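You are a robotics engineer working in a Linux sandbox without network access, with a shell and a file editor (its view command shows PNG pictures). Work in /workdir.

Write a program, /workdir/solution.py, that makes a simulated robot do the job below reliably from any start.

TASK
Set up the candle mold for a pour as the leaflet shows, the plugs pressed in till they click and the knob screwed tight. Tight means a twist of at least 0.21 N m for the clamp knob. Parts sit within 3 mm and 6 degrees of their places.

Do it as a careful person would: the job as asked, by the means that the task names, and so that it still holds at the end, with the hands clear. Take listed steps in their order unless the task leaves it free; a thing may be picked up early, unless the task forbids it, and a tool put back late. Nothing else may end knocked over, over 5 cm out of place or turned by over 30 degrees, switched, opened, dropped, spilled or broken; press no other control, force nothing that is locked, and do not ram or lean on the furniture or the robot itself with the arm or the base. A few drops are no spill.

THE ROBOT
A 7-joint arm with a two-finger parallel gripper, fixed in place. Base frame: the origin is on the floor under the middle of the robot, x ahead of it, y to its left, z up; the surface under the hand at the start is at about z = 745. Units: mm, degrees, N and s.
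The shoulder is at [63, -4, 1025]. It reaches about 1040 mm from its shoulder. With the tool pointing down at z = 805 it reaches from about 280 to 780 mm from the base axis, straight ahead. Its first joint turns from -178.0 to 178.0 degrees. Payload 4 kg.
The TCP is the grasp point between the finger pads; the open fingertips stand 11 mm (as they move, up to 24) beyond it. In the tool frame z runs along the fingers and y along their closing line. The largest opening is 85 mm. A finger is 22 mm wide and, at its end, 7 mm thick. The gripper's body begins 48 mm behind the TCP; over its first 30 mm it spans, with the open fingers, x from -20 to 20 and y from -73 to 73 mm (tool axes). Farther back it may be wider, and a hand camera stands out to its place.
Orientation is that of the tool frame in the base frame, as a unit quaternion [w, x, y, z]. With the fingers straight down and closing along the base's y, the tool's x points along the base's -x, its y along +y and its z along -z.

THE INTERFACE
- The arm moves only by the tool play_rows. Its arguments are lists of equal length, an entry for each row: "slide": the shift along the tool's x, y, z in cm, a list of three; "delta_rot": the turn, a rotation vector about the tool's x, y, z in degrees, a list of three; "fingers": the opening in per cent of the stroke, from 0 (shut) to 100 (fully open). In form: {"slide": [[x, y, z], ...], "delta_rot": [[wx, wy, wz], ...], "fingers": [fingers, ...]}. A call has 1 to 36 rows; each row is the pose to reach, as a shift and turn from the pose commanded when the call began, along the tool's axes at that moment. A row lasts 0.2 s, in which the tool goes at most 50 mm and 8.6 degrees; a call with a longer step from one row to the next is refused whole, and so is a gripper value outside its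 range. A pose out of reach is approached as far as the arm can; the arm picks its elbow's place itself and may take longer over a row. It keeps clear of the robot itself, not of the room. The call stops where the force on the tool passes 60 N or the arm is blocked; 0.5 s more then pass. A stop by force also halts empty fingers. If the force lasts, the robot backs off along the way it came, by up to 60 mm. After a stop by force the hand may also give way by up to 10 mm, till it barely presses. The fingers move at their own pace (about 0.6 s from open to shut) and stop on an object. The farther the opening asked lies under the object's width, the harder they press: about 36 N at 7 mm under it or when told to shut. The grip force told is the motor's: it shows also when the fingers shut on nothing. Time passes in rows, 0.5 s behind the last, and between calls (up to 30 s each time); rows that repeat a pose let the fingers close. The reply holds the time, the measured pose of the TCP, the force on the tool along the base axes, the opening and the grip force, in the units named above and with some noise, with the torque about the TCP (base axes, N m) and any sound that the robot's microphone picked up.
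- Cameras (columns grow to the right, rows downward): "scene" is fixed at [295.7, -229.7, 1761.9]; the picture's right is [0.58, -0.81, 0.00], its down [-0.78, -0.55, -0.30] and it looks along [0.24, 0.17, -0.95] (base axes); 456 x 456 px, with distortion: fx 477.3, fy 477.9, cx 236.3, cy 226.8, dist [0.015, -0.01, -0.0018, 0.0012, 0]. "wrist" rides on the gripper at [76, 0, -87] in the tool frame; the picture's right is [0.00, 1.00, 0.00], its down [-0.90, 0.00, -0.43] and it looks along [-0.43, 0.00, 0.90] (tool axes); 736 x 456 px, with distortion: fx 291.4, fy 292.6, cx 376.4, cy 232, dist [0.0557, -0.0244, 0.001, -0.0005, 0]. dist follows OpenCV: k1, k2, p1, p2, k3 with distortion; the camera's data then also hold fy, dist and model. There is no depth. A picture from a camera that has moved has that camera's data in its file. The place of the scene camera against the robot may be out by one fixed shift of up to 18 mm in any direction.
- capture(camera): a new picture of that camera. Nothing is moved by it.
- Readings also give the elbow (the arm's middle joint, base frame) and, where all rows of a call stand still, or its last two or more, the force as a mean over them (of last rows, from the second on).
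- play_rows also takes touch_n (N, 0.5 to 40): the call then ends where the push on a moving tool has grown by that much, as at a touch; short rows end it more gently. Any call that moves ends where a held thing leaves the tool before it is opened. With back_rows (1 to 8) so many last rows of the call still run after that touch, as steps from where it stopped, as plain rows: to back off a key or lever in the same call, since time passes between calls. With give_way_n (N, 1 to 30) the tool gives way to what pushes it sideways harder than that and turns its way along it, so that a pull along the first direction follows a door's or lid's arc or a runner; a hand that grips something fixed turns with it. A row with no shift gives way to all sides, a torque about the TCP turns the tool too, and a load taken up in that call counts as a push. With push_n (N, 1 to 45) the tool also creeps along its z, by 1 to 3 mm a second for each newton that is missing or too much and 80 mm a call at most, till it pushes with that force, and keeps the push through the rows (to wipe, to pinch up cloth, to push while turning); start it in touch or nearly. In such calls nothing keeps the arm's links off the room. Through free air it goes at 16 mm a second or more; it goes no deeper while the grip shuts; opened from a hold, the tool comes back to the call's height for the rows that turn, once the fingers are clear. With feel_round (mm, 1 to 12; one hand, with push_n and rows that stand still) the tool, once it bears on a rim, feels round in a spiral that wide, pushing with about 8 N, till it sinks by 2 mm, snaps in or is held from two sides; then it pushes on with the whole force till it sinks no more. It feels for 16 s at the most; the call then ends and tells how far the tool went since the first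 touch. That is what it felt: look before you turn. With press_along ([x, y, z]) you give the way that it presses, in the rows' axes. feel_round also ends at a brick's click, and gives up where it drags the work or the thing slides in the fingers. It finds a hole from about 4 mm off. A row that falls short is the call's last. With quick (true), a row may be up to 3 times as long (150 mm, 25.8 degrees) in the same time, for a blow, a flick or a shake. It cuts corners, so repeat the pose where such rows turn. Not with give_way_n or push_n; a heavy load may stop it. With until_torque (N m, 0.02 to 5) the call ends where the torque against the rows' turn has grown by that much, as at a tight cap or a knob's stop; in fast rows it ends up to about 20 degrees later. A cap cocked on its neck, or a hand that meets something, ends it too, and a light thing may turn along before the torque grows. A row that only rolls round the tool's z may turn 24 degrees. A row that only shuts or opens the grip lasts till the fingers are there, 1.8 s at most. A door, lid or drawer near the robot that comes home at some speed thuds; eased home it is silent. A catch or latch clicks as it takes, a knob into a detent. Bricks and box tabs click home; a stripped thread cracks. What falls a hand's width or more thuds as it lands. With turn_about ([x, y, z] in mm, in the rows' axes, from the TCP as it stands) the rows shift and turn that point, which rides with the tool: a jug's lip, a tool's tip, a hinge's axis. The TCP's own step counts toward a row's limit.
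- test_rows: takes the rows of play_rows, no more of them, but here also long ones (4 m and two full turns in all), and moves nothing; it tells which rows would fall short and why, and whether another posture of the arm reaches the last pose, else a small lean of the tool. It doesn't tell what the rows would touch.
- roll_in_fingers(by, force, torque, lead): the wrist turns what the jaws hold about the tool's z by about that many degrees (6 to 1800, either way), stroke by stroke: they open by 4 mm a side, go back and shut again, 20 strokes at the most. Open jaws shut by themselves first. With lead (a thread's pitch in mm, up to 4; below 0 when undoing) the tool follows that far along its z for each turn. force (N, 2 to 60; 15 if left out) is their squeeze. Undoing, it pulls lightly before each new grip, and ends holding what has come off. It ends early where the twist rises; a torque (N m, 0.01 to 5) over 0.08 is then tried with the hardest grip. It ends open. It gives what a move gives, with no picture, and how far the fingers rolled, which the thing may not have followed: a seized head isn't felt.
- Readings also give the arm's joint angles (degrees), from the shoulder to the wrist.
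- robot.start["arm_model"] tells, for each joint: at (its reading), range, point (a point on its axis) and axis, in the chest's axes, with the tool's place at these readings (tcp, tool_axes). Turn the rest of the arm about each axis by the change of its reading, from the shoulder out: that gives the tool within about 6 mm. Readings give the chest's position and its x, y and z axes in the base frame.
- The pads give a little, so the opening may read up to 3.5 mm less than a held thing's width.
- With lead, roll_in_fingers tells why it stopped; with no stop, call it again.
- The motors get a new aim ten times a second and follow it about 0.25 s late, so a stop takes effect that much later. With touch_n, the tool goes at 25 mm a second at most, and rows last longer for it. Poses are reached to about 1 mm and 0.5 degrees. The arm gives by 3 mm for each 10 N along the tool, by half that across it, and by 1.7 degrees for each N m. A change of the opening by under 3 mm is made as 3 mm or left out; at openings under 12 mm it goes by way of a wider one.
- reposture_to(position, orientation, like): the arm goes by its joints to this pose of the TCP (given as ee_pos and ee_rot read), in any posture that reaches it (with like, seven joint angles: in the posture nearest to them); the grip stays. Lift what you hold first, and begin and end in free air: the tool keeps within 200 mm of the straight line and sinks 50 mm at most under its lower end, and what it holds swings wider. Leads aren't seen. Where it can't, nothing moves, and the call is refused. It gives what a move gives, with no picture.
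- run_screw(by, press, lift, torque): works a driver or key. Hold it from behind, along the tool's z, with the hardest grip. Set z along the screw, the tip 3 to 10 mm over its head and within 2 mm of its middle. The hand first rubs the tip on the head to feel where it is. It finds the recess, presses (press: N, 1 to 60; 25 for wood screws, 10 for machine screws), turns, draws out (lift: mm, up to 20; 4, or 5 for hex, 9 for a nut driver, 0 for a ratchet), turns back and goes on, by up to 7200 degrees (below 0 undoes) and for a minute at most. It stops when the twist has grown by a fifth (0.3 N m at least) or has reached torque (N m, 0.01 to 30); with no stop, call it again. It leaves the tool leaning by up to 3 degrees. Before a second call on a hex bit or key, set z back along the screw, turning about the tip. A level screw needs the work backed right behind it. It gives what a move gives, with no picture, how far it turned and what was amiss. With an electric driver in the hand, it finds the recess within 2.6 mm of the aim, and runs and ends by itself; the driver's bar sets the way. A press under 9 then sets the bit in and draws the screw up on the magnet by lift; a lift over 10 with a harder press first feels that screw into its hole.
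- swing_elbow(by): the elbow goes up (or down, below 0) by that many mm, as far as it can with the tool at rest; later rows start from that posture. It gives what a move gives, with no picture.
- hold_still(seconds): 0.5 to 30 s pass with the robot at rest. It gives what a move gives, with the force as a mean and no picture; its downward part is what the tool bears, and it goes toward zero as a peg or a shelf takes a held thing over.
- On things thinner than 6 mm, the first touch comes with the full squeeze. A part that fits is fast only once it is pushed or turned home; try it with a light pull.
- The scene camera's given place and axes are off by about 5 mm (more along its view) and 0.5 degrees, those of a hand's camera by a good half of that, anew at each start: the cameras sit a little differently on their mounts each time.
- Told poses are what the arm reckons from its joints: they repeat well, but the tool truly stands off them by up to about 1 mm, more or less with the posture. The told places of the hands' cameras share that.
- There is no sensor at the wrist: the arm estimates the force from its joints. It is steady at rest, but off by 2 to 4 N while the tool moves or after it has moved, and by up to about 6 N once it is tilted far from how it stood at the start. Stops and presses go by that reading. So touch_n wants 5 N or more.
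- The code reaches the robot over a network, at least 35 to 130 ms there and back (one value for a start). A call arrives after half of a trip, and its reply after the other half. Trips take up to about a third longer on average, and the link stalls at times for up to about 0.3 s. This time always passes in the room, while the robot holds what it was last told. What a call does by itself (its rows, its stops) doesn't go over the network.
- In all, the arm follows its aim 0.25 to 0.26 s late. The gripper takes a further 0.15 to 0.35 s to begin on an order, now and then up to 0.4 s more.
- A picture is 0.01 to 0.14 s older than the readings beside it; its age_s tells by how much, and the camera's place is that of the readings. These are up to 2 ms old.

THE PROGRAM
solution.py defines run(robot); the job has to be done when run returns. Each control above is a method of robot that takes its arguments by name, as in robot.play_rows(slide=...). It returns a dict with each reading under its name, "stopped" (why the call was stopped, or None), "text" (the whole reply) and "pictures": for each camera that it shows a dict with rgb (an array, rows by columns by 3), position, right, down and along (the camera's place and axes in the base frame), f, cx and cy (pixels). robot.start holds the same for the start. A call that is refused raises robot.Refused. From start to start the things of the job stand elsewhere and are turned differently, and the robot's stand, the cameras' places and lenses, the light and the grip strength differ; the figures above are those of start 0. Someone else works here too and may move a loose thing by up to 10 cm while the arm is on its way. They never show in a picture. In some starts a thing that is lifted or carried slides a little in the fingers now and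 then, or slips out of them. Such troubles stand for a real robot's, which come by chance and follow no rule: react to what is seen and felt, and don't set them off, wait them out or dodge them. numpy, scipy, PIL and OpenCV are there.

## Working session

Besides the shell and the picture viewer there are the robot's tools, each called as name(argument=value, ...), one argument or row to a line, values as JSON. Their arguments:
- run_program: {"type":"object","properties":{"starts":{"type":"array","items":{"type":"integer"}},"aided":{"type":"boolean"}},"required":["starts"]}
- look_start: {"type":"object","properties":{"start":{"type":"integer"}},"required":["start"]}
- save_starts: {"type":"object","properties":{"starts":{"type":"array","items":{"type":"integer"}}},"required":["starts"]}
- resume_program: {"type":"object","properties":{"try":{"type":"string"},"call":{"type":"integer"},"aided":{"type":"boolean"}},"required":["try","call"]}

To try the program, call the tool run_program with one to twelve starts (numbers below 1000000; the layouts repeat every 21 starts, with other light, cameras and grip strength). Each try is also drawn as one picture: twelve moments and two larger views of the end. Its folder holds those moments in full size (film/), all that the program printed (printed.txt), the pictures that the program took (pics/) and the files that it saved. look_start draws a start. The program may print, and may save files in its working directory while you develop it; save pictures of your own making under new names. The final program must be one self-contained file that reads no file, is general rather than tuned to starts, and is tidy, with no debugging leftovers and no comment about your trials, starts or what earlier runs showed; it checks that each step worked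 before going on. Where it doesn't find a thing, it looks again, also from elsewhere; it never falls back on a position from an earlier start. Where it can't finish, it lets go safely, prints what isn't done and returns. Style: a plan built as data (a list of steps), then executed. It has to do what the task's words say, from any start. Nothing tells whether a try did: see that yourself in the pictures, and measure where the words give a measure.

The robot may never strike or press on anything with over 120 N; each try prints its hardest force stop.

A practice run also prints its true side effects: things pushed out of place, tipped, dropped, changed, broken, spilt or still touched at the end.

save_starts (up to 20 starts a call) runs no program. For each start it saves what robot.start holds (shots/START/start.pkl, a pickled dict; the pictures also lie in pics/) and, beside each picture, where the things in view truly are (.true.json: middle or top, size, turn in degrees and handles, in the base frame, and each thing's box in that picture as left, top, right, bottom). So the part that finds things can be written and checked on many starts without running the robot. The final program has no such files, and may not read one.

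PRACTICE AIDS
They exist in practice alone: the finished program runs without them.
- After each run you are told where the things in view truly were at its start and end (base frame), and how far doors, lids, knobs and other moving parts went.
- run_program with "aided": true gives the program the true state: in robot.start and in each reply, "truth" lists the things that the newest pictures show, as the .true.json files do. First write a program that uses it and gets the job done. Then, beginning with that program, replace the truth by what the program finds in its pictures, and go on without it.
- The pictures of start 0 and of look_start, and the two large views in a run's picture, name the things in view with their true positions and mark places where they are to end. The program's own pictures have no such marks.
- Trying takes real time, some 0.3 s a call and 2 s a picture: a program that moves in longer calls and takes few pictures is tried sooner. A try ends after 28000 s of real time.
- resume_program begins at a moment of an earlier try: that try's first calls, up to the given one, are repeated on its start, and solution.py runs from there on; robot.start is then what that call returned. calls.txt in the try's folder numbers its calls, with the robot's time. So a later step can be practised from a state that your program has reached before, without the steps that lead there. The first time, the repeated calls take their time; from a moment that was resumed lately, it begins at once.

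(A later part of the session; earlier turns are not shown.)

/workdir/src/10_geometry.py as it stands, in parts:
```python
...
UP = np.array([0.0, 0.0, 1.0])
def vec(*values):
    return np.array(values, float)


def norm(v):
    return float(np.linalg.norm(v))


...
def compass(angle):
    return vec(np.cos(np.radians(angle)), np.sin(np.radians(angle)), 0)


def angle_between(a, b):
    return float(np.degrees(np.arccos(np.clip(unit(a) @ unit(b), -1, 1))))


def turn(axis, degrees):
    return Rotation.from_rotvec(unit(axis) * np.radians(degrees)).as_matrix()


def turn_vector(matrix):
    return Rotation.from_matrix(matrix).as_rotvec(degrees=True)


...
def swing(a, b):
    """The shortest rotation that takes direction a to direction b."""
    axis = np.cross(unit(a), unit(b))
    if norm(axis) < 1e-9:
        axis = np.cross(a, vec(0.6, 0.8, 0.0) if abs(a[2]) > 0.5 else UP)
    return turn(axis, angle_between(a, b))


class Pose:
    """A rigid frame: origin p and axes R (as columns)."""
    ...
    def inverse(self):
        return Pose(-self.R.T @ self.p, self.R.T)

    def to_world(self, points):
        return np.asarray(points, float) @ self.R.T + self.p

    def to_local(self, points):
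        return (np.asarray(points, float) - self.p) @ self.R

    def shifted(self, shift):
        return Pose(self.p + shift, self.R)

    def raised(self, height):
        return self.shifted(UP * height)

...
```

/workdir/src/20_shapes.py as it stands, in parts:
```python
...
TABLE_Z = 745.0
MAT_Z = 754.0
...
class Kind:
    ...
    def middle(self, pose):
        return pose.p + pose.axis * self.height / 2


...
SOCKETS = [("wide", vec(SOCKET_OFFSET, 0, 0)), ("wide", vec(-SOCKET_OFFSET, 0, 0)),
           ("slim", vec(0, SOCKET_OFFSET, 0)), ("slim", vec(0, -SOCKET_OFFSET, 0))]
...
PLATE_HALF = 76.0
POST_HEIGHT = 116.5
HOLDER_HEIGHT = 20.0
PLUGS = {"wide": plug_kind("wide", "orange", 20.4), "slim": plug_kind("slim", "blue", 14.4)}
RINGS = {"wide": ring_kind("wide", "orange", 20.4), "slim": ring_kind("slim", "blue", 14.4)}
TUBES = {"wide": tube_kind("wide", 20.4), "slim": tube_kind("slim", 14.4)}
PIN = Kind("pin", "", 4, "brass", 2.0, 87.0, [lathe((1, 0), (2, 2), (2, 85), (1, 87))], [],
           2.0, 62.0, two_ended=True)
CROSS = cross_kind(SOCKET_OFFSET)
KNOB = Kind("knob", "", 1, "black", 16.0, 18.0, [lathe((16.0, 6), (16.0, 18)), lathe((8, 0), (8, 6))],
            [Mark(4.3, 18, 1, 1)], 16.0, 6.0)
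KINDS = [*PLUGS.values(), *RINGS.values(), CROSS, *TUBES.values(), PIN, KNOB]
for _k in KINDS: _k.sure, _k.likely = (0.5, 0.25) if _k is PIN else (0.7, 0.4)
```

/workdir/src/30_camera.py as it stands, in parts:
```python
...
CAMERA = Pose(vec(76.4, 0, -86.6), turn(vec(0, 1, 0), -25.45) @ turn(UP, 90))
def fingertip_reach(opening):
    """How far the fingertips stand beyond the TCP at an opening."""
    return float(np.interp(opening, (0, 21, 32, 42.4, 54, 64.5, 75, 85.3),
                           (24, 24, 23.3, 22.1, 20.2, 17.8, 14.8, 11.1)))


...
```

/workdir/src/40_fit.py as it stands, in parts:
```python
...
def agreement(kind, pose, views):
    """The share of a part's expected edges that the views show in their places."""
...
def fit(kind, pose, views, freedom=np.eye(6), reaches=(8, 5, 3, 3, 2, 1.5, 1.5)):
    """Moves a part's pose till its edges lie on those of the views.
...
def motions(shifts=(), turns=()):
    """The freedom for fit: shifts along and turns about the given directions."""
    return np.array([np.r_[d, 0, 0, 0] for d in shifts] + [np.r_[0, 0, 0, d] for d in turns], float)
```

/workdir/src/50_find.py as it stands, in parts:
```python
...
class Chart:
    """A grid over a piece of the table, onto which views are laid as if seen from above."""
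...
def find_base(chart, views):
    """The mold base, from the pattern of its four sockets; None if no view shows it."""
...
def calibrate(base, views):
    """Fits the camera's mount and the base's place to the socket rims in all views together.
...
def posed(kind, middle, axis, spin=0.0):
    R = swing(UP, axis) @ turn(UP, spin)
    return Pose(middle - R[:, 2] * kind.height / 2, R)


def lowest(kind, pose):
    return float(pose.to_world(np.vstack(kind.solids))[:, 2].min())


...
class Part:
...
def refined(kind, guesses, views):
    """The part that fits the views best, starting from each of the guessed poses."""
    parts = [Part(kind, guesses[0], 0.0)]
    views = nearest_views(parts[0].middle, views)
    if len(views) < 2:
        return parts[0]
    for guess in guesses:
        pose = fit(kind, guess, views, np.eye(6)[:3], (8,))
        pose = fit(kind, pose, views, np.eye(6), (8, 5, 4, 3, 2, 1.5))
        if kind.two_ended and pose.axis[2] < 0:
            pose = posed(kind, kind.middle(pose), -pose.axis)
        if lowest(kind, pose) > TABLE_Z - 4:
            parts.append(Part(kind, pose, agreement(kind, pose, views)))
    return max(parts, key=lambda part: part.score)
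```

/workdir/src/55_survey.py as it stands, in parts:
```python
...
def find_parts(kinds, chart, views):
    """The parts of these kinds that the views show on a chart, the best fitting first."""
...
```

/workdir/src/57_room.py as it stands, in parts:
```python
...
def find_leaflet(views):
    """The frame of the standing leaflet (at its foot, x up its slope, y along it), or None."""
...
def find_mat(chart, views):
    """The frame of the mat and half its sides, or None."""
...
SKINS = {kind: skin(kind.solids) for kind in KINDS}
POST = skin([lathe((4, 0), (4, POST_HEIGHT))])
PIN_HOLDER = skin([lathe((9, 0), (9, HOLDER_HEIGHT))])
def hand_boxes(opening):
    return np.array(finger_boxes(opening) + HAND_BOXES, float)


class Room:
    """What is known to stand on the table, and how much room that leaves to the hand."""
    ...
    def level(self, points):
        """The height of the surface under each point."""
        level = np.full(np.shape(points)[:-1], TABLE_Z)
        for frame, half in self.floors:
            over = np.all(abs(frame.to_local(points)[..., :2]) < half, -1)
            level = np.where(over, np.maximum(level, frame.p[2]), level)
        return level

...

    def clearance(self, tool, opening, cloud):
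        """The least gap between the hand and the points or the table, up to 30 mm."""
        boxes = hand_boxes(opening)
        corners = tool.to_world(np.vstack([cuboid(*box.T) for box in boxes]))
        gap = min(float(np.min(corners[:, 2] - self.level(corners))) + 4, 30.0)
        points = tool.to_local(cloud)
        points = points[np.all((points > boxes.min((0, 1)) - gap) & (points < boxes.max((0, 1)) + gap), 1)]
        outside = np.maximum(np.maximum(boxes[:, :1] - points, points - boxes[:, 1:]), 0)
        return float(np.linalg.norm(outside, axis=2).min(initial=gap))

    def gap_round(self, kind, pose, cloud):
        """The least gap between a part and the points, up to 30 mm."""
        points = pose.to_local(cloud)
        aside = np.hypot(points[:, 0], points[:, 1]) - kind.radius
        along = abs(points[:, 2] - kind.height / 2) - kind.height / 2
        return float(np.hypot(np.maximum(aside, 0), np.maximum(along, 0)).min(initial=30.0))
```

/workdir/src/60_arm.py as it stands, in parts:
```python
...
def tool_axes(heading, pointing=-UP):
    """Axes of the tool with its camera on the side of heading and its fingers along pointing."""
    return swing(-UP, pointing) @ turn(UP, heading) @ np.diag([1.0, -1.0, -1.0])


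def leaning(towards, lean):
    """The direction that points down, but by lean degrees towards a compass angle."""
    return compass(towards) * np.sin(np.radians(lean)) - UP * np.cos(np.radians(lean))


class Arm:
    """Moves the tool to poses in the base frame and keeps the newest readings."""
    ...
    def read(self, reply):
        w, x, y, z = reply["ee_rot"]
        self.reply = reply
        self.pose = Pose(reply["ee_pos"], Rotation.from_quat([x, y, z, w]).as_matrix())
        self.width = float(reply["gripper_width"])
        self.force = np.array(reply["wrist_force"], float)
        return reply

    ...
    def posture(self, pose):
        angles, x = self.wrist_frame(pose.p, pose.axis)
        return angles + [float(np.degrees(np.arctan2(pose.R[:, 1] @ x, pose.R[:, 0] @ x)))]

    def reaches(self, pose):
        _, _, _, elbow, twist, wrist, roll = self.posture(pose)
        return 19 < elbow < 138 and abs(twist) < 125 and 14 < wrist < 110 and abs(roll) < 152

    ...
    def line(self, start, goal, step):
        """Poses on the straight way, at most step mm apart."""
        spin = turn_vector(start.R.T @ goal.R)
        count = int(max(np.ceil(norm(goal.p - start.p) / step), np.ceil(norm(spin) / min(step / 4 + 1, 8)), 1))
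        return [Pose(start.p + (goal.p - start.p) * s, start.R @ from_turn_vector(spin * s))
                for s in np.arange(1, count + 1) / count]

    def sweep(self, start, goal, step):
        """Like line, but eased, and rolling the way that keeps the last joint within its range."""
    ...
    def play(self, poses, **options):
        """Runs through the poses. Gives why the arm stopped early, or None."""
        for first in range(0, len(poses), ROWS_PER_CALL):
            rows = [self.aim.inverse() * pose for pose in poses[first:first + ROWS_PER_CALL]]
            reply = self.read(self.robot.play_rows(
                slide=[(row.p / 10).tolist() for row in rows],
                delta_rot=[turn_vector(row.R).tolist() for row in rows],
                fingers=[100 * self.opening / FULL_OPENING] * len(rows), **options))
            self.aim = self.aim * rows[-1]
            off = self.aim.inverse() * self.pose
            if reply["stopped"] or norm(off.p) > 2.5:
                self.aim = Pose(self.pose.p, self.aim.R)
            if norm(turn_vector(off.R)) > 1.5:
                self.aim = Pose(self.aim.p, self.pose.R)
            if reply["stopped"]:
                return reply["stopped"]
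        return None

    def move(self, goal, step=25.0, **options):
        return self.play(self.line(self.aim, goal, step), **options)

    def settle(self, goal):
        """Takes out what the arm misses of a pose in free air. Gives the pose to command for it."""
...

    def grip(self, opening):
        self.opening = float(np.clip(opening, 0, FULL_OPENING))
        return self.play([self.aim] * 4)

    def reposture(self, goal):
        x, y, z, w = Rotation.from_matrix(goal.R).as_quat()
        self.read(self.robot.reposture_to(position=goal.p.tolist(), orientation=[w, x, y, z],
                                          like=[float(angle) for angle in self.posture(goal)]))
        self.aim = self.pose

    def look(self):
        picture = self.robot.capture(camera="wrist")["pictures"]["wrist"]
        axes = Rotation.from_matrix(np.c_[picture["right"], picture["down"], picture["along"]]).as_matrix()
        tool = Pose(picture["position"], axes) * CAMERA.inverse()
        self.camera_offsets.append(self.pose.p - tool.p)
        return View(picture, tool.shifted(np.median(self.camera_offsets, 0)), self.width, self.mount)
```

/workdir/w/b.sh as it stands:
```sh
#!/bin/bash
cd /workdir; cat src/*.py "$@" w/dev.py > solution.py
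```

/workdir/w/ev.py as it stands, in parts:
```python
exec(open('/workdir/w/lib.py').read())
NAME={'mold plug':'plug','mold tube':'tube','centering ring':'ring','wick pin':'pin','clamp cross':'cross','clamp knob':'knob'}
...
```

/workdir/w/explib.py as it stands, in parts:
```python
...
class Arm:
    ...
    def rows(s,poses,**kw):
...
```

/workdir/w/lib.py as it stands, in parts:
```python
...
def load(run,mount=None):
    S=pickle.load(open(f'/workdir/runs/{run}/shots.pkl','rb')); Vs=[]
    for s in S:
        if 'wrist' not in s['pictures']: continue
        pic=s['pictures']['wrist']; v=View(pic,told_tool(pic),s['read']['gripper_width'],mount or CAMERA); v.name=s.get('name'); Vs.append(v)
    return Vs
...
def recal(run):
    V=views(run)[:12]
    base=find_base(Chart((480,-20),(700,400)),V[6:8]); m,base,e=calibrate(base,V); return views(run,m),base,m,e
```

View /workdir/w/m.png

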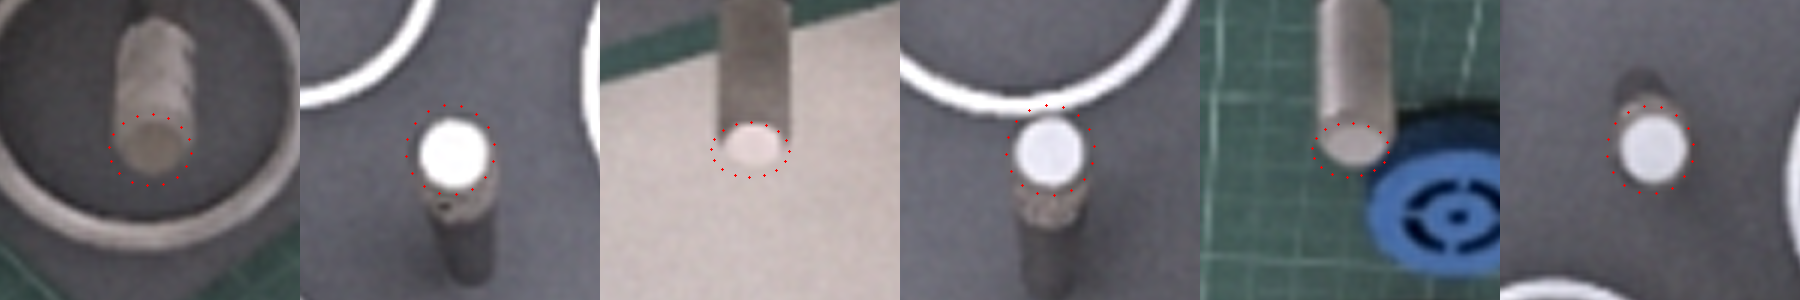

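```bash
cd /workdir && sed -i 's/POST_HEIGHT = 116.5/POST_HEIGHT = 116.0/' src/20_shapes.py && cat > src/70_plan.py <<'E'


# ---------------------------------------------------------------- choosing how to take and put a part

LEAST_GAP = 3.0
TRAVEL_GAP = 16.0


def holding(kind, pitch):
    """The pose of a part in the tool frame, with the tool leaning by pitch about its closing line."""
    tip = fingertip_reach(2 * kind.grip_radius)
    R = turn(vec(0, 1, 0), pitch) @ np.diag([1.0, -1.0, -1.0])
    axis = R[:, 2]
    if kind.two_ended:
        return Pose(vec(0, 0, tip - 14) - axis * (kind.grip_floor + 14), R)
    on_axis, low_corner = vec(np.clip(pitch / 4, -5, 5), 0, tip - 3), vec(8 * np.sign(pitch), 0, tip - 3)
    return Pose(on_axis + axis * (axis @ (low_corner - on_axis) - kind.grip_floor - 3), R)


def spun(pose, degrees):
    return Pose(pose.p, pose.R @ turn(UP, degrees))


def backed(tool, distance):
    return tool.shifted(-tool.axis * distance)


@dataclass
class Grasp:
    tool: Pose
    hold: Pose            # the part in the tool frame
    pitch: float
    cost: float = 0.0
    direct: bool = True   # whether the part can go to its place as it is held


class Planner:
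    """Chooses poses and routes that the arm reaches and that keep the hand off all things."""

    def __init__(self, arm, room):
        self.arm, self.room = arm, room

    def price(self, kind, tool, cloud, rises):
        """What a tight or awkward pose of the hand round a part costs; infinite if it will not do."""
        poses = [tool, backed(tool, kind.hover / 2), backed(tool, kind.hover)]
        if not (self.arm.reaches(tool) and self.arm.reaches(poses[2]) and self.arm.reaches(tool.raised(rises))):
            return np.inf
        gap = min(self.room.clearance(pose, kind.open_width, cloud) for pose in poses + [tool.raised(rises)])
        if gap < LEAST_GAP:
            return np.inf
        return 2 * max(0.0, 8 - gap) + max(0.0, 15 - gap) + 0.02 * abs(self.arm.posture(tool)[6])

    def putting(self, kind, hold, target, rise, like=None):
        """The best pose of the tool that has a held part at its target, and its price."""
        cloud = self.room.cloud(target.p)
        tools = [spun(target, spin) * hold.inverse() for spin in np.arange(0, 360, kind.period or 7.5)]
        if like:
            return min(tools, key=lambda tool: norm(turn_vector(like.R.T @ tool.R))), 0.0
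        return min(((tool, self.price(kind, tool, cloud, rise)) for tool in tools), key=lambda pair: pair[1])

    def grasps(self, part):
        kind = part.kind
        frames = [part.pose]
        if kind.two_ended:
            frames.append(posed(kind, part.middle, -part.pose.axis))
        for frame, pitch, spin in itertools.product(frames, kind.pitches, np.arange(0, 360, 10.0)):
            tool = spun(frame, spin) * holding(kind, pitch).inverse()
            lean = angle_between(tool.axis, -UP)
            if lean < 62:
                yield Grasp(tool, tool.inverse() * frame, pitch, 0.5 * abs(pitch) + 0.1 * lean)

    def grasp(self, part, target, rise, like=None):
        """The best grasp of a part on its way to a target, or None. With like, one near that pose."""
        kind, best, prices = part.kind, None, {}
        cloud = self.room.cloud(part.middle, without=part)
        options = list(self.grasps(part))
        for grasp in options if like else ():
            grasp.cost += 0.15 * norm(turn_vector(like.R.T @ grasp.tool.R))
        for grasp in sorted(options, key=lambda grasp: grasp.cost):
            if best and grasp.cost > best.cost:
                break
            grasp.cost += self.price(kind, grasp.tool, cloud, 25.0)
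            if grasp.cost < (best.cost if best else np.inf):
                if abs(grasp.pitch) > kind.most_pitch:
                    prices[grasp.pitch] = np.inf
                elif kind.period or grasp.pitch not in prices:
                    prices[grasp.pitch] = self.putting(kind, grasp.hold, target, rise)[1]
                grasp.direct = prices[grasp.pitch] < np.inf
                grasp.cost += min(prices[grasp.pitch], 45.0)
                if not best or grasp.cost < best.cost:
                    best = grasp
        return best

    def lifted(self, pose, z):
        """The pose raised to a height, and drawn in toward the shoulder as far as the reach needs."""
        pose = pose.raised(z - pose.p[2])
        inward = -compass(self.arm.azimuth(pose.p))
        options = [pose.shifted(inward * distance) for distance in range(0, 100, 5)]
        return next((option for option in options if self.arm.reaches(option)), pose)

    def route(self, goal, load=None):
        """Rows to a pose: up, across and down, no higher than the things on the way make necessary."""
        arm, room = self.arm, self.room
        cloud = room.cloud()

        def is_clear(tool):
            if room.clearance(tool, arm.opening, cloud) < TRAVEL_GAP:
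                return False
            if not load:
                return True
            pose = tool * load.pose
            return (room.gap_round(load.kind, pose, cloud) >= TRAVEL_GAP - 4
                    and lowest(load.kind, pose) > room.level(pose.p) + TRAVEL_GAP - 4)

        for rise in range(0, 270, 15):
            top = max(arm.aim.p[2], goal.p[2]) + rise
            start, end = (self.lifted(pose, top) if top > pose.p[2] + 1 else pose for pose in (arm.aim, goal))
            across = arm.sweep(start, end, 30.0)
            if all(is_clear(tool) for tool in [start] + across):
                break
        up = arm.line(arm.aim, start, 25.0) if start is not arm.aim else []
        down = arm.line(end, goal, 20.0) if end is not goal else []
        return up + across + down + [goal]

    def side_view(self, tool):
        """A pose near the given one that has the camera look at the same place from another side."""
        cloud = self.room.cloud(tool.p)
        rolls = sorted((-80, 80, -55, 55), key=lambda roll: (-abs(roll), abs(self.arm.posture(spun(tool, roll))[6])))
        options = [backed(spun(tool, roll), back) for back in (0, 25, 50, 75, 100) for roll in rolls]
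        return next((pose for pose in options if self.arm.reaches(pose)
                     and self.room.clearance(pose, self.arm.opening, cloud) >= TRAVEL_GAP), backed(tool, 100))

    def viewpoint(self, spot, distance, heading=None, lean=12):
        """A pose in which the camera looks down at a spot, the tool leaning out as far as it must."""
        azimuth = self.arm.azimuth(spot)
        sight = vec(-np.sin(np.radians(20)), 0, np.cos(np.radians(20)))
        for lean in range(lean, 60, 2):
            R = tool_axes(azimuth + (heading or 0), leaning(azimuth, lean))
            tool = Pose(spot - R @ (distance * sight + CAMERA.p), R)
            if self.arm.reaches(tool):
                break
        return tool
E
cat > src/80_job.py <<'E'


# ---------------------------------------------------------------- the job

class Trouble(Exception):
    """Something did not go as planned."""


@dataclass
class Step:
    kind: Kind
    spot: np.ndarray      # where it goes, in the frame of the mold base
    seat: float           # the height of its underside above the plate when it is home
    entry: float          # how far above that it first meets what it goes into or onto
    clear: float          # how far above that it is free of everything
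    finish: str           # the method of Job that brings it home


PLAN = ([Step(PLUGS[size], spot, 0.0, 4.0, 22.0, "press_plug") for size, spot in SOCKETS]
        + [Step(PIN, spot, 2.0, 18.0, 32.0, "slide_home") for size, spot in SOCKETS]
        + [Step(TUBES[size], spot, 6.0, 14.0, 98.0, "slide_home") for size, spot in SOCKETS]
        + [Step(RINGS[size], spot, 70.7, 19.0, 33.0, "slide_home") for size, spot in SOCKETS]
        + [Step(CROSS, vec(0, 0, 0), 86.7, 30.0, 44.0, "slide_home"),
           Step(KNOB, vec(0, 0, 0), 102.7, 14.0, 28.0, "screw_knob")])


class Job:
    def __init__(self, robot):
        self.robot = robot
        self.arm = Arm(robot)
        self.room = None
        self.planner = Planner(self.arm, None)
        self.load = None

    # -- looking

    def tour(self, poses):
        views = []
        for pose in poses:
            self.arm.play(self.arm.sweep(self.arm.aim, pose, 40.0) + [pose])
            views.append(self.arm.look())
        return views

    def survey(self):
        arm, planner = self.arm, self.planner
        table = Chart((280, -520), (900, 780))
        arm.reposture(planner.viewpoint(vec(600, 150, MAT_Z), 380))
        base = find_base(table, [arm.look()])
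        azimuth = arm.azimuth(base.p)
        axes = [tool_axes(azimuth + heading, leaning(azimuth + heading, lean))
                for heading, lean in ((-135, 0), (-85, 22), (-30, -12), (30, 22), (85, -12), (135, 8))]
        views = self.tour([Pose(base.p - R[:, 2] * 185, R) for R in axes])
        self.arm.play(arm.line(arm.aim, arm.aim.raised(60), 30.0))
        spots = [(-110, y) for y in (-360, -120, 120, 360)] + [(130, y) for y in (360, 120, -120, -360)]
        views += self.tour([planner.viewpoint(base.p + vec(x, y, -12), 380) for x, y in spots])
        arm.mount, base, miss = calibrate(base, views)
        table = Chart(base.p + vec(-300, -500, 0), base.p + vec(270, 500, 0))
        self.room = planner.room = Room(base, find_mat(table, views), find_leaflet(views))
        self.room.loose = find_parts(KINDS, table, views)[0]
        self.room.fixtures += [PIN_HOLDER + np.r_[part.pose.p[:2], MAT_Z] for part in self.room.loose if part.kind is PIN]
        m = CAMERA.inverse() * arm.mount
        log('mount', m.p, turn_vector(m.R), 'base', base.p, base.yaw, miss)
        for part in self.room.loose: log('  ', part.kind.name, part.middle, round(part.pose.tilt), round(part.score, 2))

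    def two_views(self, tool):
        """Views from beside a pose and from that pose, where the arm then stays."""
        views = []
        for pose in (self.planner.side_view(tool), tool):
            self.travel(pose)
            views.append(self.arm.look())
        return views

    # -- moving

    def travel(self, goal):
        if abs(self.arm.reply["joint angles"][2]) > 25:
            self.arm.raise_elbow()
        self.expect(self.arm.play(self.planner.route(goal, self.load)))

    def expect(self, stop):
        if stop:
            raise Trouble(stop)

    # -- taking

    def take(self, step, target):
        arm, kind = self.arm, step.kind
        options = [(self.planner.grasp(part, target, step.clear), part) for part in self.room.loose if part.kind is kind]
        options = [option for option in options if option[0]]
        if not options:
            raise Trouble(f"no {kind.name} within reach")
        grasp, part = min(options, key=lambda option: option[0].cost)
        log('take', kind.name, part.middle, 'pitch', grasp.pitch, 'cost', round(grasp.cost, 1), grasp.direct)
        arm.opening = kind.open_width
        views = self.two_views(backed(grasp.tool, kind.hover))
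        seen = refined(kind, [part.pose], views)
        log(' seen', seen.middle, 'moved', seen.middle - part.middle, 'tilt', round(seen.pose.tilt, 1), [round(agreement(kind, seen.pose, [v]), 2) for v in views])
        if seen.score < kind.likely:
            raise Trouble("not there")
        part.pose = seen.pose
        if part.pose.tilt < 4 and kind is not PIN:
            part.pose = fit(kind, posed(kind, part.middle, UP, part.pose.yaw), views, motions(np.eye(3), [UP]), (2, 1.5))
        grasp = self.planner.grasp(part, target, step.clear, like=grasp.tool)
        self.expect(arm.move(backed(grasp.tool, kind.hover - 10), 12.0))
        self.expect(arm.move(grasp.tool, 5.0, touch_n=10))
        arm.settle(grasp.tool)
        arm.grip(2 * kind.grip_radius - 9)
        if arm.width < 2 * kind.grip_radius - 5:
            raise Trouble("missed")
        hold = arm.pose.inverse() * grasp.tool * grasp.hold
        log(' hold off', hold.p - grasp.hold.p, 'width', arm.width)
        self.load = Part(kind, centred(kind, hold))
        self.room.loose.remove(part)
        self.expect(arm.move(arm.aim.raised(25), 8.0))
        return grasp

    def check_hold(self):
        kind, view = self.load.kind, self.arm.look()
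        before = view.tool * self.load.pose
        x, y, z = view.tool.R.T
        after = fit(kind, before, [view], motions([x, z], [y]), (5, 3, 2, 1.5, 1.5))
        free = fit(kind, after, [view], motions([x, y, z], [y]), (2, 1.5, 1.5))
        log(' in hand', view.tool.to_local(kind.middle(free)) - view.tool.to_local(kind.middle(before)), turn_vector(after.R @ before.R.T) @ view.tool.R,
            round(agreement(kind, before, [view]), 2), round(agreement(kind, after, [view]), 2))
        return view

    # -- putting

    def place(self, step, target):
        arm, kind = self.arm, step.kind
        put, price = self.planner.putting(kind, self.load.pose, target, step.clear)
        log(' put price', round(price, 1))
        self.travel(put.raised(step.clear))
        self.check_hold()
        self.expect(arm.move(put.raised(step.entry + 3), 10.0))
        arm.settle(put.raised(step.entry + 3))
        getattr(self, step.finish)(step, put)
        self.let_go(kind)
        self.expect(arm.move(backed(arm.aim, kind.hover), 15.0))
        part = Part(kind, target)
        self.room.seated.append(part)
        views = self.two_views(arm.aim)
        seen = refined(kind, [target], views)
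        log(' SEATED', kind.name, seen.pose.p - target.p, 'tilt', round(seen.pose.tilt, 1), round(seen.score, 2))

    def let_go(self, kind):
        self.load = None
        self.arm.grip(kind.open_width)

    def slide_home(self, step, put):
        arm = self.arm
        arm.move(arm.aim.raised(-step.entry - 3 - 6), 2.0, touch_n=8)
        log(' touched at', arm.pose.p - put.p)

    def press_plug(self, step, put):
        arm = self.arm
        self.slide_home(step, put)
        arm.play([arm.aim] * 12, push_n=45)
        log(' pressed to', arm.pose.p - put.p)
        arm.move(put.raised(1.0), 5.0)

    def screw_knob(self, step, put):
        arm = self.arm
        self.slide_home(step, put)
        for _ in range(3):
            reply = arm.read(self.robot.roll_in_fingers(by=1800, force=15, torque=0.3, lead=1.25))
            arm.aim = arm.pose
            log(' rolled to', arm.pose.p - put.p)
            if reply["stopped"]:
                break

    def do(self, step):
        base = self.room.base
        target = Pose(base.to_world(step.spot + UP * step.seat), base.R)
        log('STEP', step.kind.name, step.spot, 'calls', self.robot.n)
        grasp = self.take(step, target)
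        self.place(step, target)


def centred(kind, hold):
    """A part's pose in the tool frame after the fingers have drawn it into their middle plane."""
    flat = vec(1, 0, 1)
    R = swing(hold.axis, hold.axis * flat) @ hold.R
    return Pose(kind.middle(hold) * flat - R[:, 2] * kind.height / 2, R)


def run(robot):
    job = Job(robot)
    job.survey()
    for step in PLAN:
        job.do(step)
E
python3 - <<'E'
s=open('/workdir/src/20_shapes.py').read()
s=s[:s.index('for _k in KINDS')]+'''for _k in KINDS:
    _k.sure, _k.likely = (0.5, 0.25) if _k is PIN else (0.7, 0.4)
    _k.hover = _k.height - _k.grip_floor + 32
    _k.open_width = 2 * _k.grip_radius + 13
    _k.period = 90 if _k is CROSS else None
    _k.most_pitch = 0 if _k is KNOB else 10 if _k.family == "plug" else 30
    _k.pitches = [0] + [s * p for p in (5, 10, 15, 20, 25, 30, 37, 45) for s in (1, -1)]
'''
open('/workdir/src/20_shapes.py','w').write(s)
s=open('/workdir/src/60_arm.py').read()
s=s.replace('''    def look(self):''','''    def raise_elbow(self):
        self.read(self.robot.swing_elbow(by=150))

    def look(self):''').replace('19 < elbow','21 < elbow')
open('/workdir/src/60_arm.py','w').write(s)
E
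cat > /tmp/t.py <<'E'
exec(open('/workdir/w/lib.py').read())
log=print
class R: start=pickle.load(open('shots/10/start.pkl','rb'))
V,base,m,e=recal('007_start10'); V=V[:12]
table=Chart(base.p+vec(-300,-500,0),base.p+vec(270,500,0))
room=Room(base,find_mat(table,V),find_leaflet(V)); room.loose=find_parts(KINDS,table,V)[0]
arm=Arm(R); pl=Planner(arm,room)
for part in room.loose:
    step=[s for s in PLAN if s.kind is part.kind][0]; target=Pose(base.to_world(step.spot+UP*step.seat),base.R); t0=time.time()
    g=pl.grasp(part,target,step.clear)
    print(part.kind.name,part.middle,round(part.pose.tilt),g and (g.pitch,round(g.cost,1),g.direct,g.tool.p,round(arm.posture(g.tool)[6]),round(pl.putting(part.kind,g.hold,target,step.clear)[1],1)),round(time.time()-t0,1))
for x,y in [(-110, y) for y in (-360, -120, 120, 360)] + [(130, y) for y in (360, 120, -120, -360)]:
    v=pl.viewpoint(vec(630,290,766)+vec(x,y,-12),380); print(v.p,np.round(arm.posture(v)))
E
python3 /tmp/t.py
```

```text
wide ring [411.21  80.44 753.14] 3 (0, 2.6, True, array([410.48,  79.93, 773.14]), 23, 0.1) 0.2
wide ring [653.52 -30.88 761.61] 2 (0, 3.3, True, array([653.86, -31.42, 781.62]), -5, 0.0) 0.3
slim ring [ 485.93 -104.29  761.87] 3 (0, 1.6, True, array([ 484.93, -105.  ,  783.56]), -3, 0.4) 0.2
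slim ring [725.8  193.08 761.68] 2 (0, 4.8, True, array([726.37, 193.37, 783.4 ]), -46, 0.3) 0.3
cross [ 560.28 -202.48  761.85] 1 (0, 6.2, True, array([ 560.43, -202.72,  783.19]), -39, 0.6) 0.3
wide plug [649.13 456.98 764.04] 1 (-10, 16.9, True, array([648.61, 456.88, 784.43]), 3, 8.2) 0.4
wide plug [593.92 352.84 763.91] 2 (5, 13.4, True, array([594.42, 353.95, 783.79]), 6, 6.1) 1.0
slim plug [542.27 440.06 764.33] 1 (-5, 12.5, True, array([542.08, 439.66, 785.46]), -2, 6.8) 0.8
slim plug [704.89  96.16 763.91] 1 (-5, 12.7, True, array([704.71,  96.07, 785.04]), -7, 6.8) 0.9
knob [ 742.35 -230.39  762.27] 7 (-5, 49.7, False, array([ 742.07, -232.71,  783.07]), 4, 0.1) 0.4
slim tube [662.99 264.1  788.76] 0 (0, 0.5, True, array([662.97, 264.07, 818.71]), -3, 0.5) 0.3
wide tube [700.   344.31 788.1 ] 1 (-5, 4.5, True, array([699.56, 344.23, 816.42]), 2, 1.5) 0.2
pin [710.21 -34.74 795.25] 2 (0, 1.0, True, array([710.96, -33.88, 837.74]), -38, 0.0) 0.2
pin [710.29 -74.91 794.94] 1 (0, 0.9, True, array([711.15, -74.3 , 837.43]), -34, 0.0) 0.2
slim tube [395.71 364.39 779.17] 0 (0, 0.5, True, array([395.74, 364.4 , 809.12]), 2, 0.5) 0.2
pin [710.22   5.36 794.14] 2 (0, 0.8, True, array([711.58,   6.09, 836.61]), 29, 0.1) 0.4
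pin [ 710.   -114.84  793.15] 1 (0, 0.8, True, array([ 710.5 , -114.03,  835.64]), -31, 0.0) 0.4
[ 516.2   -69.42 1029.71] [-9. 14.  0. 95. -0. 59.  0.]
[ 516.4   168.67 1029.71] [20. 17.  0. 91.  0. 60. -0.]
[ 517.13  407.45 1029.71] [42. 34.  0. 63.  0. 71.  0.]
[ 495.64  615.57 1026.49] [55. 53.  0. 30. -0. 77.  0.]
[ 681.71  577.3  1008.2 ] [43. 59.  0. 26. -0. 61. -0.]
[ 715.42  383.89 1024.85] [30. 52.  0. 34. -0. 73.  0.]
[ 756.27  169.09 1029.71] [14. 55.  0. 23.  0. 90. -0.]
[ 756.18  -69.62 1029.71] [-6. 50.  0. 33.  0. 85.  0.]
```

```bash
cd /workdir && python3 - <<'E'
s=open('/workdir/src/57_room.py').read()
a=s.index('    def clearance('); b=s.index('    def gap_round')
s=s[:a]+'''    def headroom(self, tool, opening):
        """The least height of the hand above the table, mat or plate."""
        corners = tool.to_world(hand_boxes(opening)[:, CORNERS, (0, 1, 2)])
        return float(np.min(corners[..., 2] - self.level(corners)))

    def clearance(self, tool, opening, cloud):
        """The least gap between the hand and the points, up to 30 mm."""
        boxes, points = hand_boxes(opening), tool.to_local(cloud)
        points = points[np.all((points > boxes.min((0, 1)) - 30) & (points < boxes.max((0, 1)) + 30), 1)]
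        outside = np.maximum(np.maximum(boxes[:, :1] - points, points - boxes[:, 1:]), 0)
        return float(np.linalg.norm(outside, axis=2).min(initial=30.0))

'''+s[b:]
s=s.replace("POST = skin","CORNERS = np.array(list(itertools.product((0, 1), repeat=3)))\nPOST = skin")
open('/workdir/src/57_room.py','w').write(s)
s=open('/workdir/src/70_plan.py').read()
s=s.replace('''            return np.inf
        gap = min(''','''            return np.inf
        if min(self.room.headroom(tool, opening) for opening in (kind.open_width, 2 * kind.grip_radius)) < 0.5:
            return np.inf
        gap = min(''')
s=s.replace("if room.clearance(tool, arm.opening, cloud) < TRAVEL_GAP:","if min(room.clearance(tool, arm.opening, cloud), room.headroom(tool, arm.opening)) < TRAVEL_GAP:")
open('/workdir/src/70_plan.py','w').write(s)
s=open('/workdir/src/50_find.py').read()
a=s.index('    for guess in guesses:\n        pose = fit')
s=s[:a]+'''    for guess in guesses:
        pose = fit(kind, guess, views, np.eye(6)[:3], (8,))
        pose = fit(kind, pose, views, np.eye(6), (8, 5, 4, 3, 2, 1.5))
        if kind.two_ended and pose.axis[2] < 0:
            pose = posed(kind, kind.middle(pose), -pose.axis)
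        if lowest(kind, pose) > TABLE_Z - 4:
            parts.append(Part(kind, pose, agreement(kind, pose, views)))
    best = max(parts, key=lambda part: part.score)
    if best.score > 0 and best.pose.tilt < 12 and kind is not PIN:
        pose = fit(kind, posed(kind, best.middle, UP, best.pose.yaw), views, motions(np.eye(3), [UP]), (3, 2, 1.5))
        upright = Part(kind, pose, agreement(kind, pose, views))
        if upright.score > best.score - 0.05:
            return upright
    return best
'''
open('/workdir/src/50_find.py','w').write(s)
s=open('/workdir/src/80_job.py').read()
a=s.index('        if part.pose.tilt < 4 and'); b=s.index('        grasp = self.planner.grasp(part, target, step.clear, like')
s=s[:a]+s[b:]
open('/workdir/src/80_job.py','w').write(s)
E
python3 /tmp/t.py | head -18; w/b.sh
```

```text
wide ring [411.21  80.44 753.14] 3 (0, 0.4, True, array([410.48,  79.93, 773.14]), 3, 0.0) 0.2
wide ring [653.64 -31.08 761.47] 0 (0, 0.1, True, array([653.64, -31.08, 781.49]), 4, 0.1) 0.2
slim ring [ 485.61 -104.56  761.72] 0 (0, 0.3, True, array([ 485.61, -104.56,  783.44]), 2, 0.3) 0.2
slim ring [726.   193.2  761.56] 0 (0, 1.4, True, array([726.  , 193.2 , 783.28]), -56, 0.3) 0.2
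cross [ 560.24 -202.4   761.88] 0 (0, 1.2, True, array([ 560.24, -202.4 ,  783.21]), 20, 0.8) 0.1
slim plug [542.28 440.08 764.24] 0 (-10, 6.4, True, array([541.44, 439.37, 785.82]), -3, 0.5) 0.6
slim plug [704.82  96.18 763.71] 0 (-10, 6.5, True, array([703.75,  95.94, 785.29]), 5, 0.5) 0.6
wide plug [593.93 352.66 764.1 ] 0 (10, 7.4, True, array([594.69, 353.12, 784.48]), -2, 1.4) 0.7
wide plug [649.13 456.84 764.18] 0 (-10, 8.3, True, array([648.46, 456.25, 784.56]), 4, 2.3) 0.4
knob [ 742.33 -230.53  762.07] 0 (-5, 48.0, False, array([ 741.84, -230.36,  782.99]), 0, 0.1) 0.5
slim tube [662.97 264.07 788.77] 0 (0, 0.6, True, array([662.97, 264.07, 818.72]), -3, 0.5) 0.3
wide tube [700.08 344.53 788.27] 0 (-5, 4.6, True, array([699.53, 344.21, 816.59]), 2, 1.5) 0.4
pin [710.21 -34.74 795.25] 2 (0, 1.0, True, array([710.96, -33.88, 837.74]), -38, 0.0) 0.3
pin [710.29 -74.91 794.94] 1 (0, 0.9, True, array([711.15, -74.3 , 837.43]), -34, 0.0) 0.3
slim tube [395.71 364.4  779.14] 0 (0, 0.6, True, array([395.71, 364.4 , 809.1 ]), 2, 0.5) 0.2
pin [710.22   5.36 794.14] 2 (0, 0.8, True, array([711.58,   6.09, 836.61]), 29, 0.1) 0.2
pin [ 710.   -114.84  793.15] 1 (0, 0.8, True, array([ 710.5 , -114.03,  835.64]), -31, 0.0) 0.2
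[ 516.2   -69.42 1029.71] [-9. 14.  0. 95. -0. 59.  0.]
```

run_program(
  starts=[0],
)

```text
start 0: the program crashed; ended at 130 s after 68 calls; force stops 0; side effects: mold plug is still touched; picture: runs/008_start0/film.png
truly, at the start (base frame, mm): wick pin middle [710.0, -94.0, 797.0], turned -90.0 degrees; wide mold tube middle [645.0, 253.0, 789.0], turned -125.0 degrees; wide centering ring middle [416.0, 21.0, 753.0], turned 139.0 degrees; wick pin middle [710.0, -134.0, 797.0], turned -90.0 degrees; slim mold tube middle [659.0, -84.0, 789.0], turned -56.0 degrees; slim centering ring middle [704.0, 9.0, 762.0], turned -37.0 degrees; wick pin middle [710.0, -174.0, 797.0], turned -90.0 degrees; slim mold tube middle [585.0, 403.0, 789.0], turned 145.0 degrees; slim centering ring middle [545.0, -238.0, 762.0], turned 177.0 degrees; wick pin middle [710.0, -214.0, 797.0], turned -90.0 degrees; wide mold tube middle [687.0, 402.0, 789.0], turned -164.0 degrees; wide centering ring middle [615.0, -165.0, 762.0], turned -90.0 degrees; clamp cross middle [555.0, -342.0, 762.0], turned -42.0 degrees; wide mold plug middle [493.0, 325.0, 764.0], turned -75.0 degrees; slim mold plug middle [404.0, -63.0, 755.0], turned -119.0 degrees; slim mold plug middle [743.0, 151.0, 764.0], turned -79.0 degrees
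truly, at the end (base frame, mm): wick pin middle [710.0, -94.0, 797.0], turned -90.0 degrees; wide mold tube middle [645.0, 253.0, 789.0], turned -125.0 degrees; wide centering ring middle [416.0, 21.0, 753.0], turned 139.0 degrees; wick pin middle [710.0, -134.0, 797.0], turned -90.0 degrees; slim mold tube middle [659.0, -84.0, 789.0], turned -56.0 degrees; slim centering ring middle [704.0, 9.0, 762.0], turned -37.0 degrees; wick pin middle [710.0, -174.0, 797.0], turned -90.0 degrees; slim centering ring middle [545.0, -238.0, 762.0], turned 177.0 degrees; wick pin middle [710.0, -214.0, 797.0], turned -90.0 degrees; wide mold tube middle [687.0, 402.0, 789.0], turned -164.0 degrees; wide centering ring middle [615.0, -165.0, 762.0], turned -90.0 degrees; clamp cross middle [555.0, -342.0, 762.0], turned -42.0 degrees; wide mold plug middle [619.0, 79.0, 776.0], turned -118.0 degrees; slim mold plug middle [404.0, -63.0, 755.0], turned -119.0 degrees; slim mold plug middle [743.0, 151.0, 764.0], turned -79.0 degrees; wide mold plug middle [615.0, 173.0, 764.0], turned -105.0 degrees
Traceback (most recent call last):
  File "solution.py", line 1417, in run
    try: _run(_Rec(robot))
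         ~~~~^^^^^^^^^^^^^
  File "solution.py", line 1386, in run
    job.do(step)
    ~~~~~~^^^^^^
  File "solution.py", line 1372, in do
    self.place(step, target)
    ~~~~~~~~~~^^^^^^^^^^^^^^
  File "solution.py", line 1328, in place
    self.travel(put.raised(step.clear))
    ~~~~~~~~~~~^^^^^^^^^^^^^^^^^^^^^^^^
  File "solution.py", line 1275, in travel
    self.expect(self.arm.play(self.planner.route(goal, self.load)))
                ~~~~~~~~~~~~~^^^^^^^^^^^^^^^^^^^^^^^^^^^^^^^^^^^^^
  File "solution.py", line 1007, in play
    reply = self.read(self.robot.play_rows(
                      ~~~~~~~~~~~~~~~~~~~~^
  File "solution.py", line 1399, in g
    r = f(**kw); s.n += 1
Refused: row 13 steps farther than a row can; nothing moved
```

```bash
cd /workdir; wc -l solution.py; sed -n '/^mount/,$p' runs/008_start0/log.txt | grep -v capture | cut -c1-330 | head -75
```

```text
1420 solution.py
mount [2.69 0.15 6.23] [ 0.05  0.05 -0.51] base [580.12  40.61 766.11] 45.04038077398686 0.15798488887793138
   wide ring [416.3   21.78 752.72] 0 0.92
   slim ring [ 545.49 -237.43  761.63] 0 0.9
   slim plug [403.59 -63.05 754.52] 0 0.89
   slim ring [704.4    9.62 761.89] 0 0.88
   cross [ 555.51 -341.7   761.39] 9 0.87
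   slim plug [743.13 151.76 764.64] 0 0.86
   wide ring [ 615.47 -164.61  761.85] 0 0.84
   wide plug [493.02 325.81 764.26] 0 0.79
   slim tube [659.26 -83.2  788.92] 0 0.78
   wide tube [686.95 402.63 788.37] 0 0.77
   wide tube [645.21 253.47 789.29] 0 0.75
   wide plug [615.2  174.81 764.1 ] 0 0.75
   pin [ 710.69 -132.84  797.13] 2 0.73
   knob [ 693.44 -248.38  762.44] 0 0.72
   slim tube [585.01 403.59 788.8 ] 0 0.71
   pin [ 710.91 -172.88  795.23] 1 0.62
   pin [ 710.82 -213.06  796.6 ] 2 0.58
   pin [710.8  -92.95 796.86] 2 0.56
STEP wide plug [54.45  0.    0.  ] calls 31
take wide plug [493.02 325.81 764.26] pitch 10 cost 6.3 True
  #32 play_rows 36  t=73.6 p=[501.3, 330.9, 826.8] F=[0.0, 0.5, 0.7] M=[-0.05, 0.12, 0.15] w=54.0 g=0.0 J=[33, 52, -9, 67, 7, 71, -84] 
  #34 play_rows 14  t=77.0 p=[500.1, 331.4, 828.0] F=[1.5, 0.8, -0.1] M=[0.0, 0.23, 0.06] w=54.0 g=0.1 J=[24, 55, -28, 67, 23, 74, -14] 
 seen [492.82 325.54 764.12] moved [-0.2  -0.27 -0.15] tilt 0.0 [0.78, 0.77]
  #36 play_rows 1  t=78.8 p=[498.0, 329.8, 818.4] F=[-0.5, 0.6, 0.5] M=[-0.14, 0.03, 0.02] w=54.0 g=0.1 J=[24, 56, -28, 68, 24, 72, -13] 
  #37 play_rows 8 {'touch_n': 10} t=80.9 p=[493.2, 325.6, 784.3] F=[1.1, 0.5, -0.1] M=[0.05, 0.2, 0.01] w=54.0 g=0.1 J=[24, 58, -27, 71, 24, 68, -14] 
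  #38 play_rows 2  t=81.9 p=[494.0, 326.2, 784.4] F=[0.2, 1.2, -0.5] M=[-0.14, 0.02, 0.05] w=54.0 g=0.1 J=[24, 58, -27, 71, 24, 68, -14] 
  #39 play_rows 2  t=82.8 p=[493.9, 326.2, 784.4] F=[1.1, 2.0, -0.4] M=[-0.24, 0.23, 0.1] w=54.0 g=0.1 J=[24, 58, -27, 71, 24, 68, -14] 
  #40 play_rows 2  t=83.8 p=[493.1, 325.6, 784.7] F=[0.6, 1.9, -0.2] M=[-0.04, 0.13, 0.04] w=54.0 g=0.1 J=[24, 57, -27, 71, 24, 68, -14] 
  #41 play_rows 4  t=86.3 p=[493.1, 325.6, 785.1] F=[0.4, 1.5, -0.6] M=[-0.05, 0.07, 0.02] w=37.5 g=21.0 J=[24, 57, -27, 71, 24, 68, -14] mean force: [0.3, 1.57, -0.32]
 hold off [ 0.8  -0.16  0.47] width 37.5
  #42 play_rows 4  t=87.6 p=[492.9, 325.7, 809.8] F=[1.2, -0.5, -0.7] M=[0.12, 0.2, -0.06] w=37.5 g=21.4 J=[24, 55, -28, 70, 23, 70, -14] 
 put price 0.2
  #43 swing_elbow 0 {'by': 150} t=89.1 p=[493.0, 325.7, 809.5] F=[0.3, 0.5, -0.5] M=[-0.07, 0.16, -0.02] w=37.5 g=20.7 J=[31, 53, -12, 70, 10, 68, -5] out of reach, approached as far as the arm can: row 1
  #44 play_rows 18  t=94.1 p=[618.2, 78.8, 819.4] F=[0.2, 1.3, -0.6] M=[-0.13, 0.11, 0.07] w=40.8 g=36.0 J=[6, 54, -2, 64, 0, 71, -12] 
 in hand [-1.01  0.03  0.27] [-0.    0.01 -0.  ] 0.33 0.91
  #46 play_rows 2  t=95.1 p=[618.3, 78.2, 804.4] F=[1.1, 0.2, -0.4] M=[0.01, 0.23, 0.1] w=40.8 g=35.8 J=[6, 55, -2, 65, 0, 70, -12] 
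  #47 play_rows 2  t=96.1 p=[619.0, 79.0, 804.0] F=[0.9, 0.2, -2.9] M=[0.01, 0.32, -0.03] w=40.8 g=35.4 J=[6, 55, -2, 65, 0, 70, -12] 
  #48 play_rows 7 {'touch_n': 8} t=97.7 p=[618.9, 79.1, 797.8] F=[1.9, 2.3, 0.3] M=[-0.4, 0.29, 0.0] w=40.8 g=35.9 J=[6, 56, -2, 65, 0, 69, -12] stopped in row 6: the force on the tool changed by as much as was asked; the commanded pose now lies on the row's line, as far along as the tool got
 touched at [ 0.05 -0.02  0.7 ]
  #49 play_rows 12 {'push_n': 45} t=100.7 p=[618.8, 79.0, 795.6] F=[-8.7, -0.7, 46.9] M=[-0.45, 0.15, 0.09] w=40.8 g=35.8 J=[6, 55, -2, 66, 0, 68, -12] mean force: [-6.3, -0.11, 36.73] | heard: snap
 pressed to [-0.05 -0.12 -1.5 ]
  #50 play_rows 1  t=101.4 p=[618.8, 79.1, 795.6] F=[-8.7, -0.7, 46.9] M=[-0.39, 0.17, 0.14] w=40.8 g=35.7 J=[6, 55, -2, 66, 0, 67, -12] 
  #51 play_rows 4  t=104.1 p=[618.7, 79.1, 795.6] F=[-0.3, 2.8, 0.7] M=[-0.33, -0.09, 0.04] w=54.0 g=0.1 J=[6, 55, -2, 67, 0, 67, -12] mean force: [-0.32, 2.75, 0.85]
  #52 play_rows 3  t=105.2 p=[620.4, 79.5, 810.5] F=[0.8, -0.8, -2.1] M=[0.22, 0.15, 0.01] w=54.0 g=0.1 J=[6, 55, -2, 64, 0, 71, -12] 
  #53 play_rows 14  t=108.6 p=[625.6, 78.9, 834.3] F=[1.5, 2.1, 0.3] M=[-0.29, 0.34, 0.04] w=54.0 g=0.1 J=[-2, 56, -20, 61, 14, 76, 58] 
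  #55 play_rows 15  t=112.2 p=[620.8, 79.0, 810.0] F=[0.8, 0.4, 0.3] M=[-0.12, 0.14, 0.07] w=54.0 g=0.1 J=[6, 55, -1, 64, -1, 71, -12] 
 SEATED wide plug [ 0.14 -0.14  0.21] tilt 0.0 0.71
STEP wide plug [-54.45   0.     0.  ] calls 56
take wide plug [615.2  174.81 764.1 ] pitch -10 cost 6.3 True
  #57 play_rows 17  t=117.3 p=[607.3, 171.5, 827.7] F=[-0.2, 0.0, 0.9] M=[-0.03, -0.01, 0.02] w=54.0 g=0.1 J=[24, 42, 11, 89, -12, 40, -67] 
  #59 play_rows 13  t=120.5 p=[607.8, 171.9, 828.1] F=[0.0, 1.3, 0.6] M=[-0.15, 0.05, -0.05] w=54.0 g=0.0 J=[11, 43, -10, 88, 9, 40, -4] 
 seen [614.88 174.42 764.34] moved [-0.32 -0.39  0.24] tilt 0.0 [0.73, 0.9]
  #61 play_rows 1  t=121.8 p=[609.0, 172.5, 818.5] F=[-0.6, -0.2, 0.8] M=[-0.02, -0.17, 0.05] w=54.0 g=0.0 J=[11, 44, -10, 88, 10, 39, -3] 
  #62 play_rows 8 {'touch_n': 10} t=123.9 p=[614.4, 174.4, 784.4] F=[1.8, 1.7, 2.7] M=[-0.26, 0.25, -0.06] w=54.0 g=0.1 J=[12, 47, -9, 88, 10, 35, -3] 
  #63 play_rows 2  t=124.9 p=[614.4, 174.2, 785.2] F=[1.7, 1.6, 2.9] M=[-0.25, 0.25, -0.07] w=54.0 g=0.1 J=[12, 47, -9, 88, 10, 35, -3] 
  #64 play_rows 2  t=125.8 p=[614.4, 174.2, 785.1] F=[1.7, 1.7, 2.9] M=[-0.27, 0.24, -0.06] w=54.0 g=0.1 J=[12, 47, -9, 88, 10, 35, -3] 
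  #65 play_rows 2  t=126.8 p=[614.0, 173.2, 785.2] F=[1.1, 2.5, -0.7] M=[-0.38, 0.07, 0.0] w=54.0 g=0.0 J=[12, 47, -9, 89, 10, 35, -4] 
  #66 play_rows 4  t=128.5 p=[613.9, 173.4, 785.3] F=[1.2, 2.2, 1.8] M=[-0.29, 0.06, -0.04] w=37.5 g=22.0 J=[12, 47, -9, 89, 10, 35, -4] mean force: [0.94, 2.41, 0.53]
 hold off [ 0.16 -0.7   0.62] width 37.5
  #67 play_rows 4  t=129.8 p=[613.9, 173.3, 785.3] F=[1.2, 1.9, 2.5] M=[-0.3, 0.09, -0.03] w=37.5 g=22.6 J=[12, 47, -9, 89, 10, 35, -4] mean force: [1.02, 2.1, 2.24]
 put price 0.1
Traceback (most recent call last):
  File "solution.py", line 1417, in run
    try: _run(_Rec(robot))
         ~~~~^^^^^^^^^^^^^
  File "solution.py", line 1386, in run
    job.do(step)
    ~~~~~~^^^^^^
  File "solution.py", line 1372, in do
    self.place(step, target)
    ~~~~~~~~~~^^^^^^^^^^^^^^
  File "solution.py", line 1328, in place
    self.travel(put.raised(step.clear))
    ~~~~~~~~~~~^^^^^^^^^^^^^^^^^^^^^^^^
```

```bash
cd /workdir && python3 - <<'E'
s=open('/workdir/src/60_arm.py').read()
a=s.index('            self.aim = self.aim * rows[-1]'); b=s.index('    def grip(')
s=s[:a]+'''            last = poses[first + len(rows) - 1]
            self.aim = Pose(last.p, Rotation.from_matrix(last.R).as_matrix())
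            sprung = self.pose.p - self.give()
            if reply["stopped"] or "push_n" in options or norm(sprung - last.p) > 2.5 + 0.1 * norm(self.force):
                self.aim = Pose(sprung, self.aim.R)
            if norm(turn_vector(last.R.T @ self.pose.R)) > 1.5:
                self.aim = Pose(self.aim.p, self.pose.R)
            if reply["stopped"]:
                return reply["stopped"]
        return None

    def give(self):
        """How far the force on the tool holds it off the commanded place."""
        if norm(self.force) < 6:
            return np.zeros(3)
        return self.pose.R @ (vec(0.15, 0.15, 0.3) * (self.force @ self.pose.R))

    def move(self, goal, step=25.0, **options):
        return self.play(self.line(self.aim, goal, step), **options)

    def settle(self, goal, tolerance=0.55):
        """Takes out what the arm misses of a pose in free air."""
        for _ in range(3):
            shift, rotation = goal.p - self.pose.p, goal.R @ self.pose.R.T
            if norm(shift * vec(1, 1, 0.5)) < tolerance and norm(turn_vector(rotation)) < 0.7:
                break
            self.move(Pose(self.aim.p + 0.7 * shift, rotation @ self.aim.R), 12.0)

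'''+s[b:]
open('/workdir/src/60_arm.py','w').write(s)
s=open('/workdir/src/80_job.py').read()
s=s.replace("arm.settle(grasp.tool)","arm.settle(grasp.tool, 1.2)")
s=s.replace("arm.play([arm.aim] * 12, push_n=45)","arm.play([arm.aim] * 12, push_n=45, press_along=(-UP @ arm.aim.R).tolist())")
s=s.replace("arm.move(put.raised(1.0), 5.0)","arm.move(Pose(arm.pose.p, arm.aim.R), 5.0)")
open('/workdir/src/80_job.py','w').write(s)
E
cat > w/lg.sh <<'E'
#!/bin/bash
# compact log view: lg.sh run [pattern-from] ; drops plain moves
f=$(ls -d /workdir/runs/$1*/log.txt | head -1)
sed -n "/${2:-^mount}/,\$p" $f | grep -v capture | sed -E 's/ J=\[[^]]*\]//; s/ M=\[[^]]*\]//; s/play_rows //; s/; the commanded pose now lies.*got//; s/the force on the tool changed by as much as was asked/touch/; s/mean force: \[[^]]*\]//' | cut -c1-300
E
chmod +x w/lg.sh; w/b.sh
```

```text
(no output)
```

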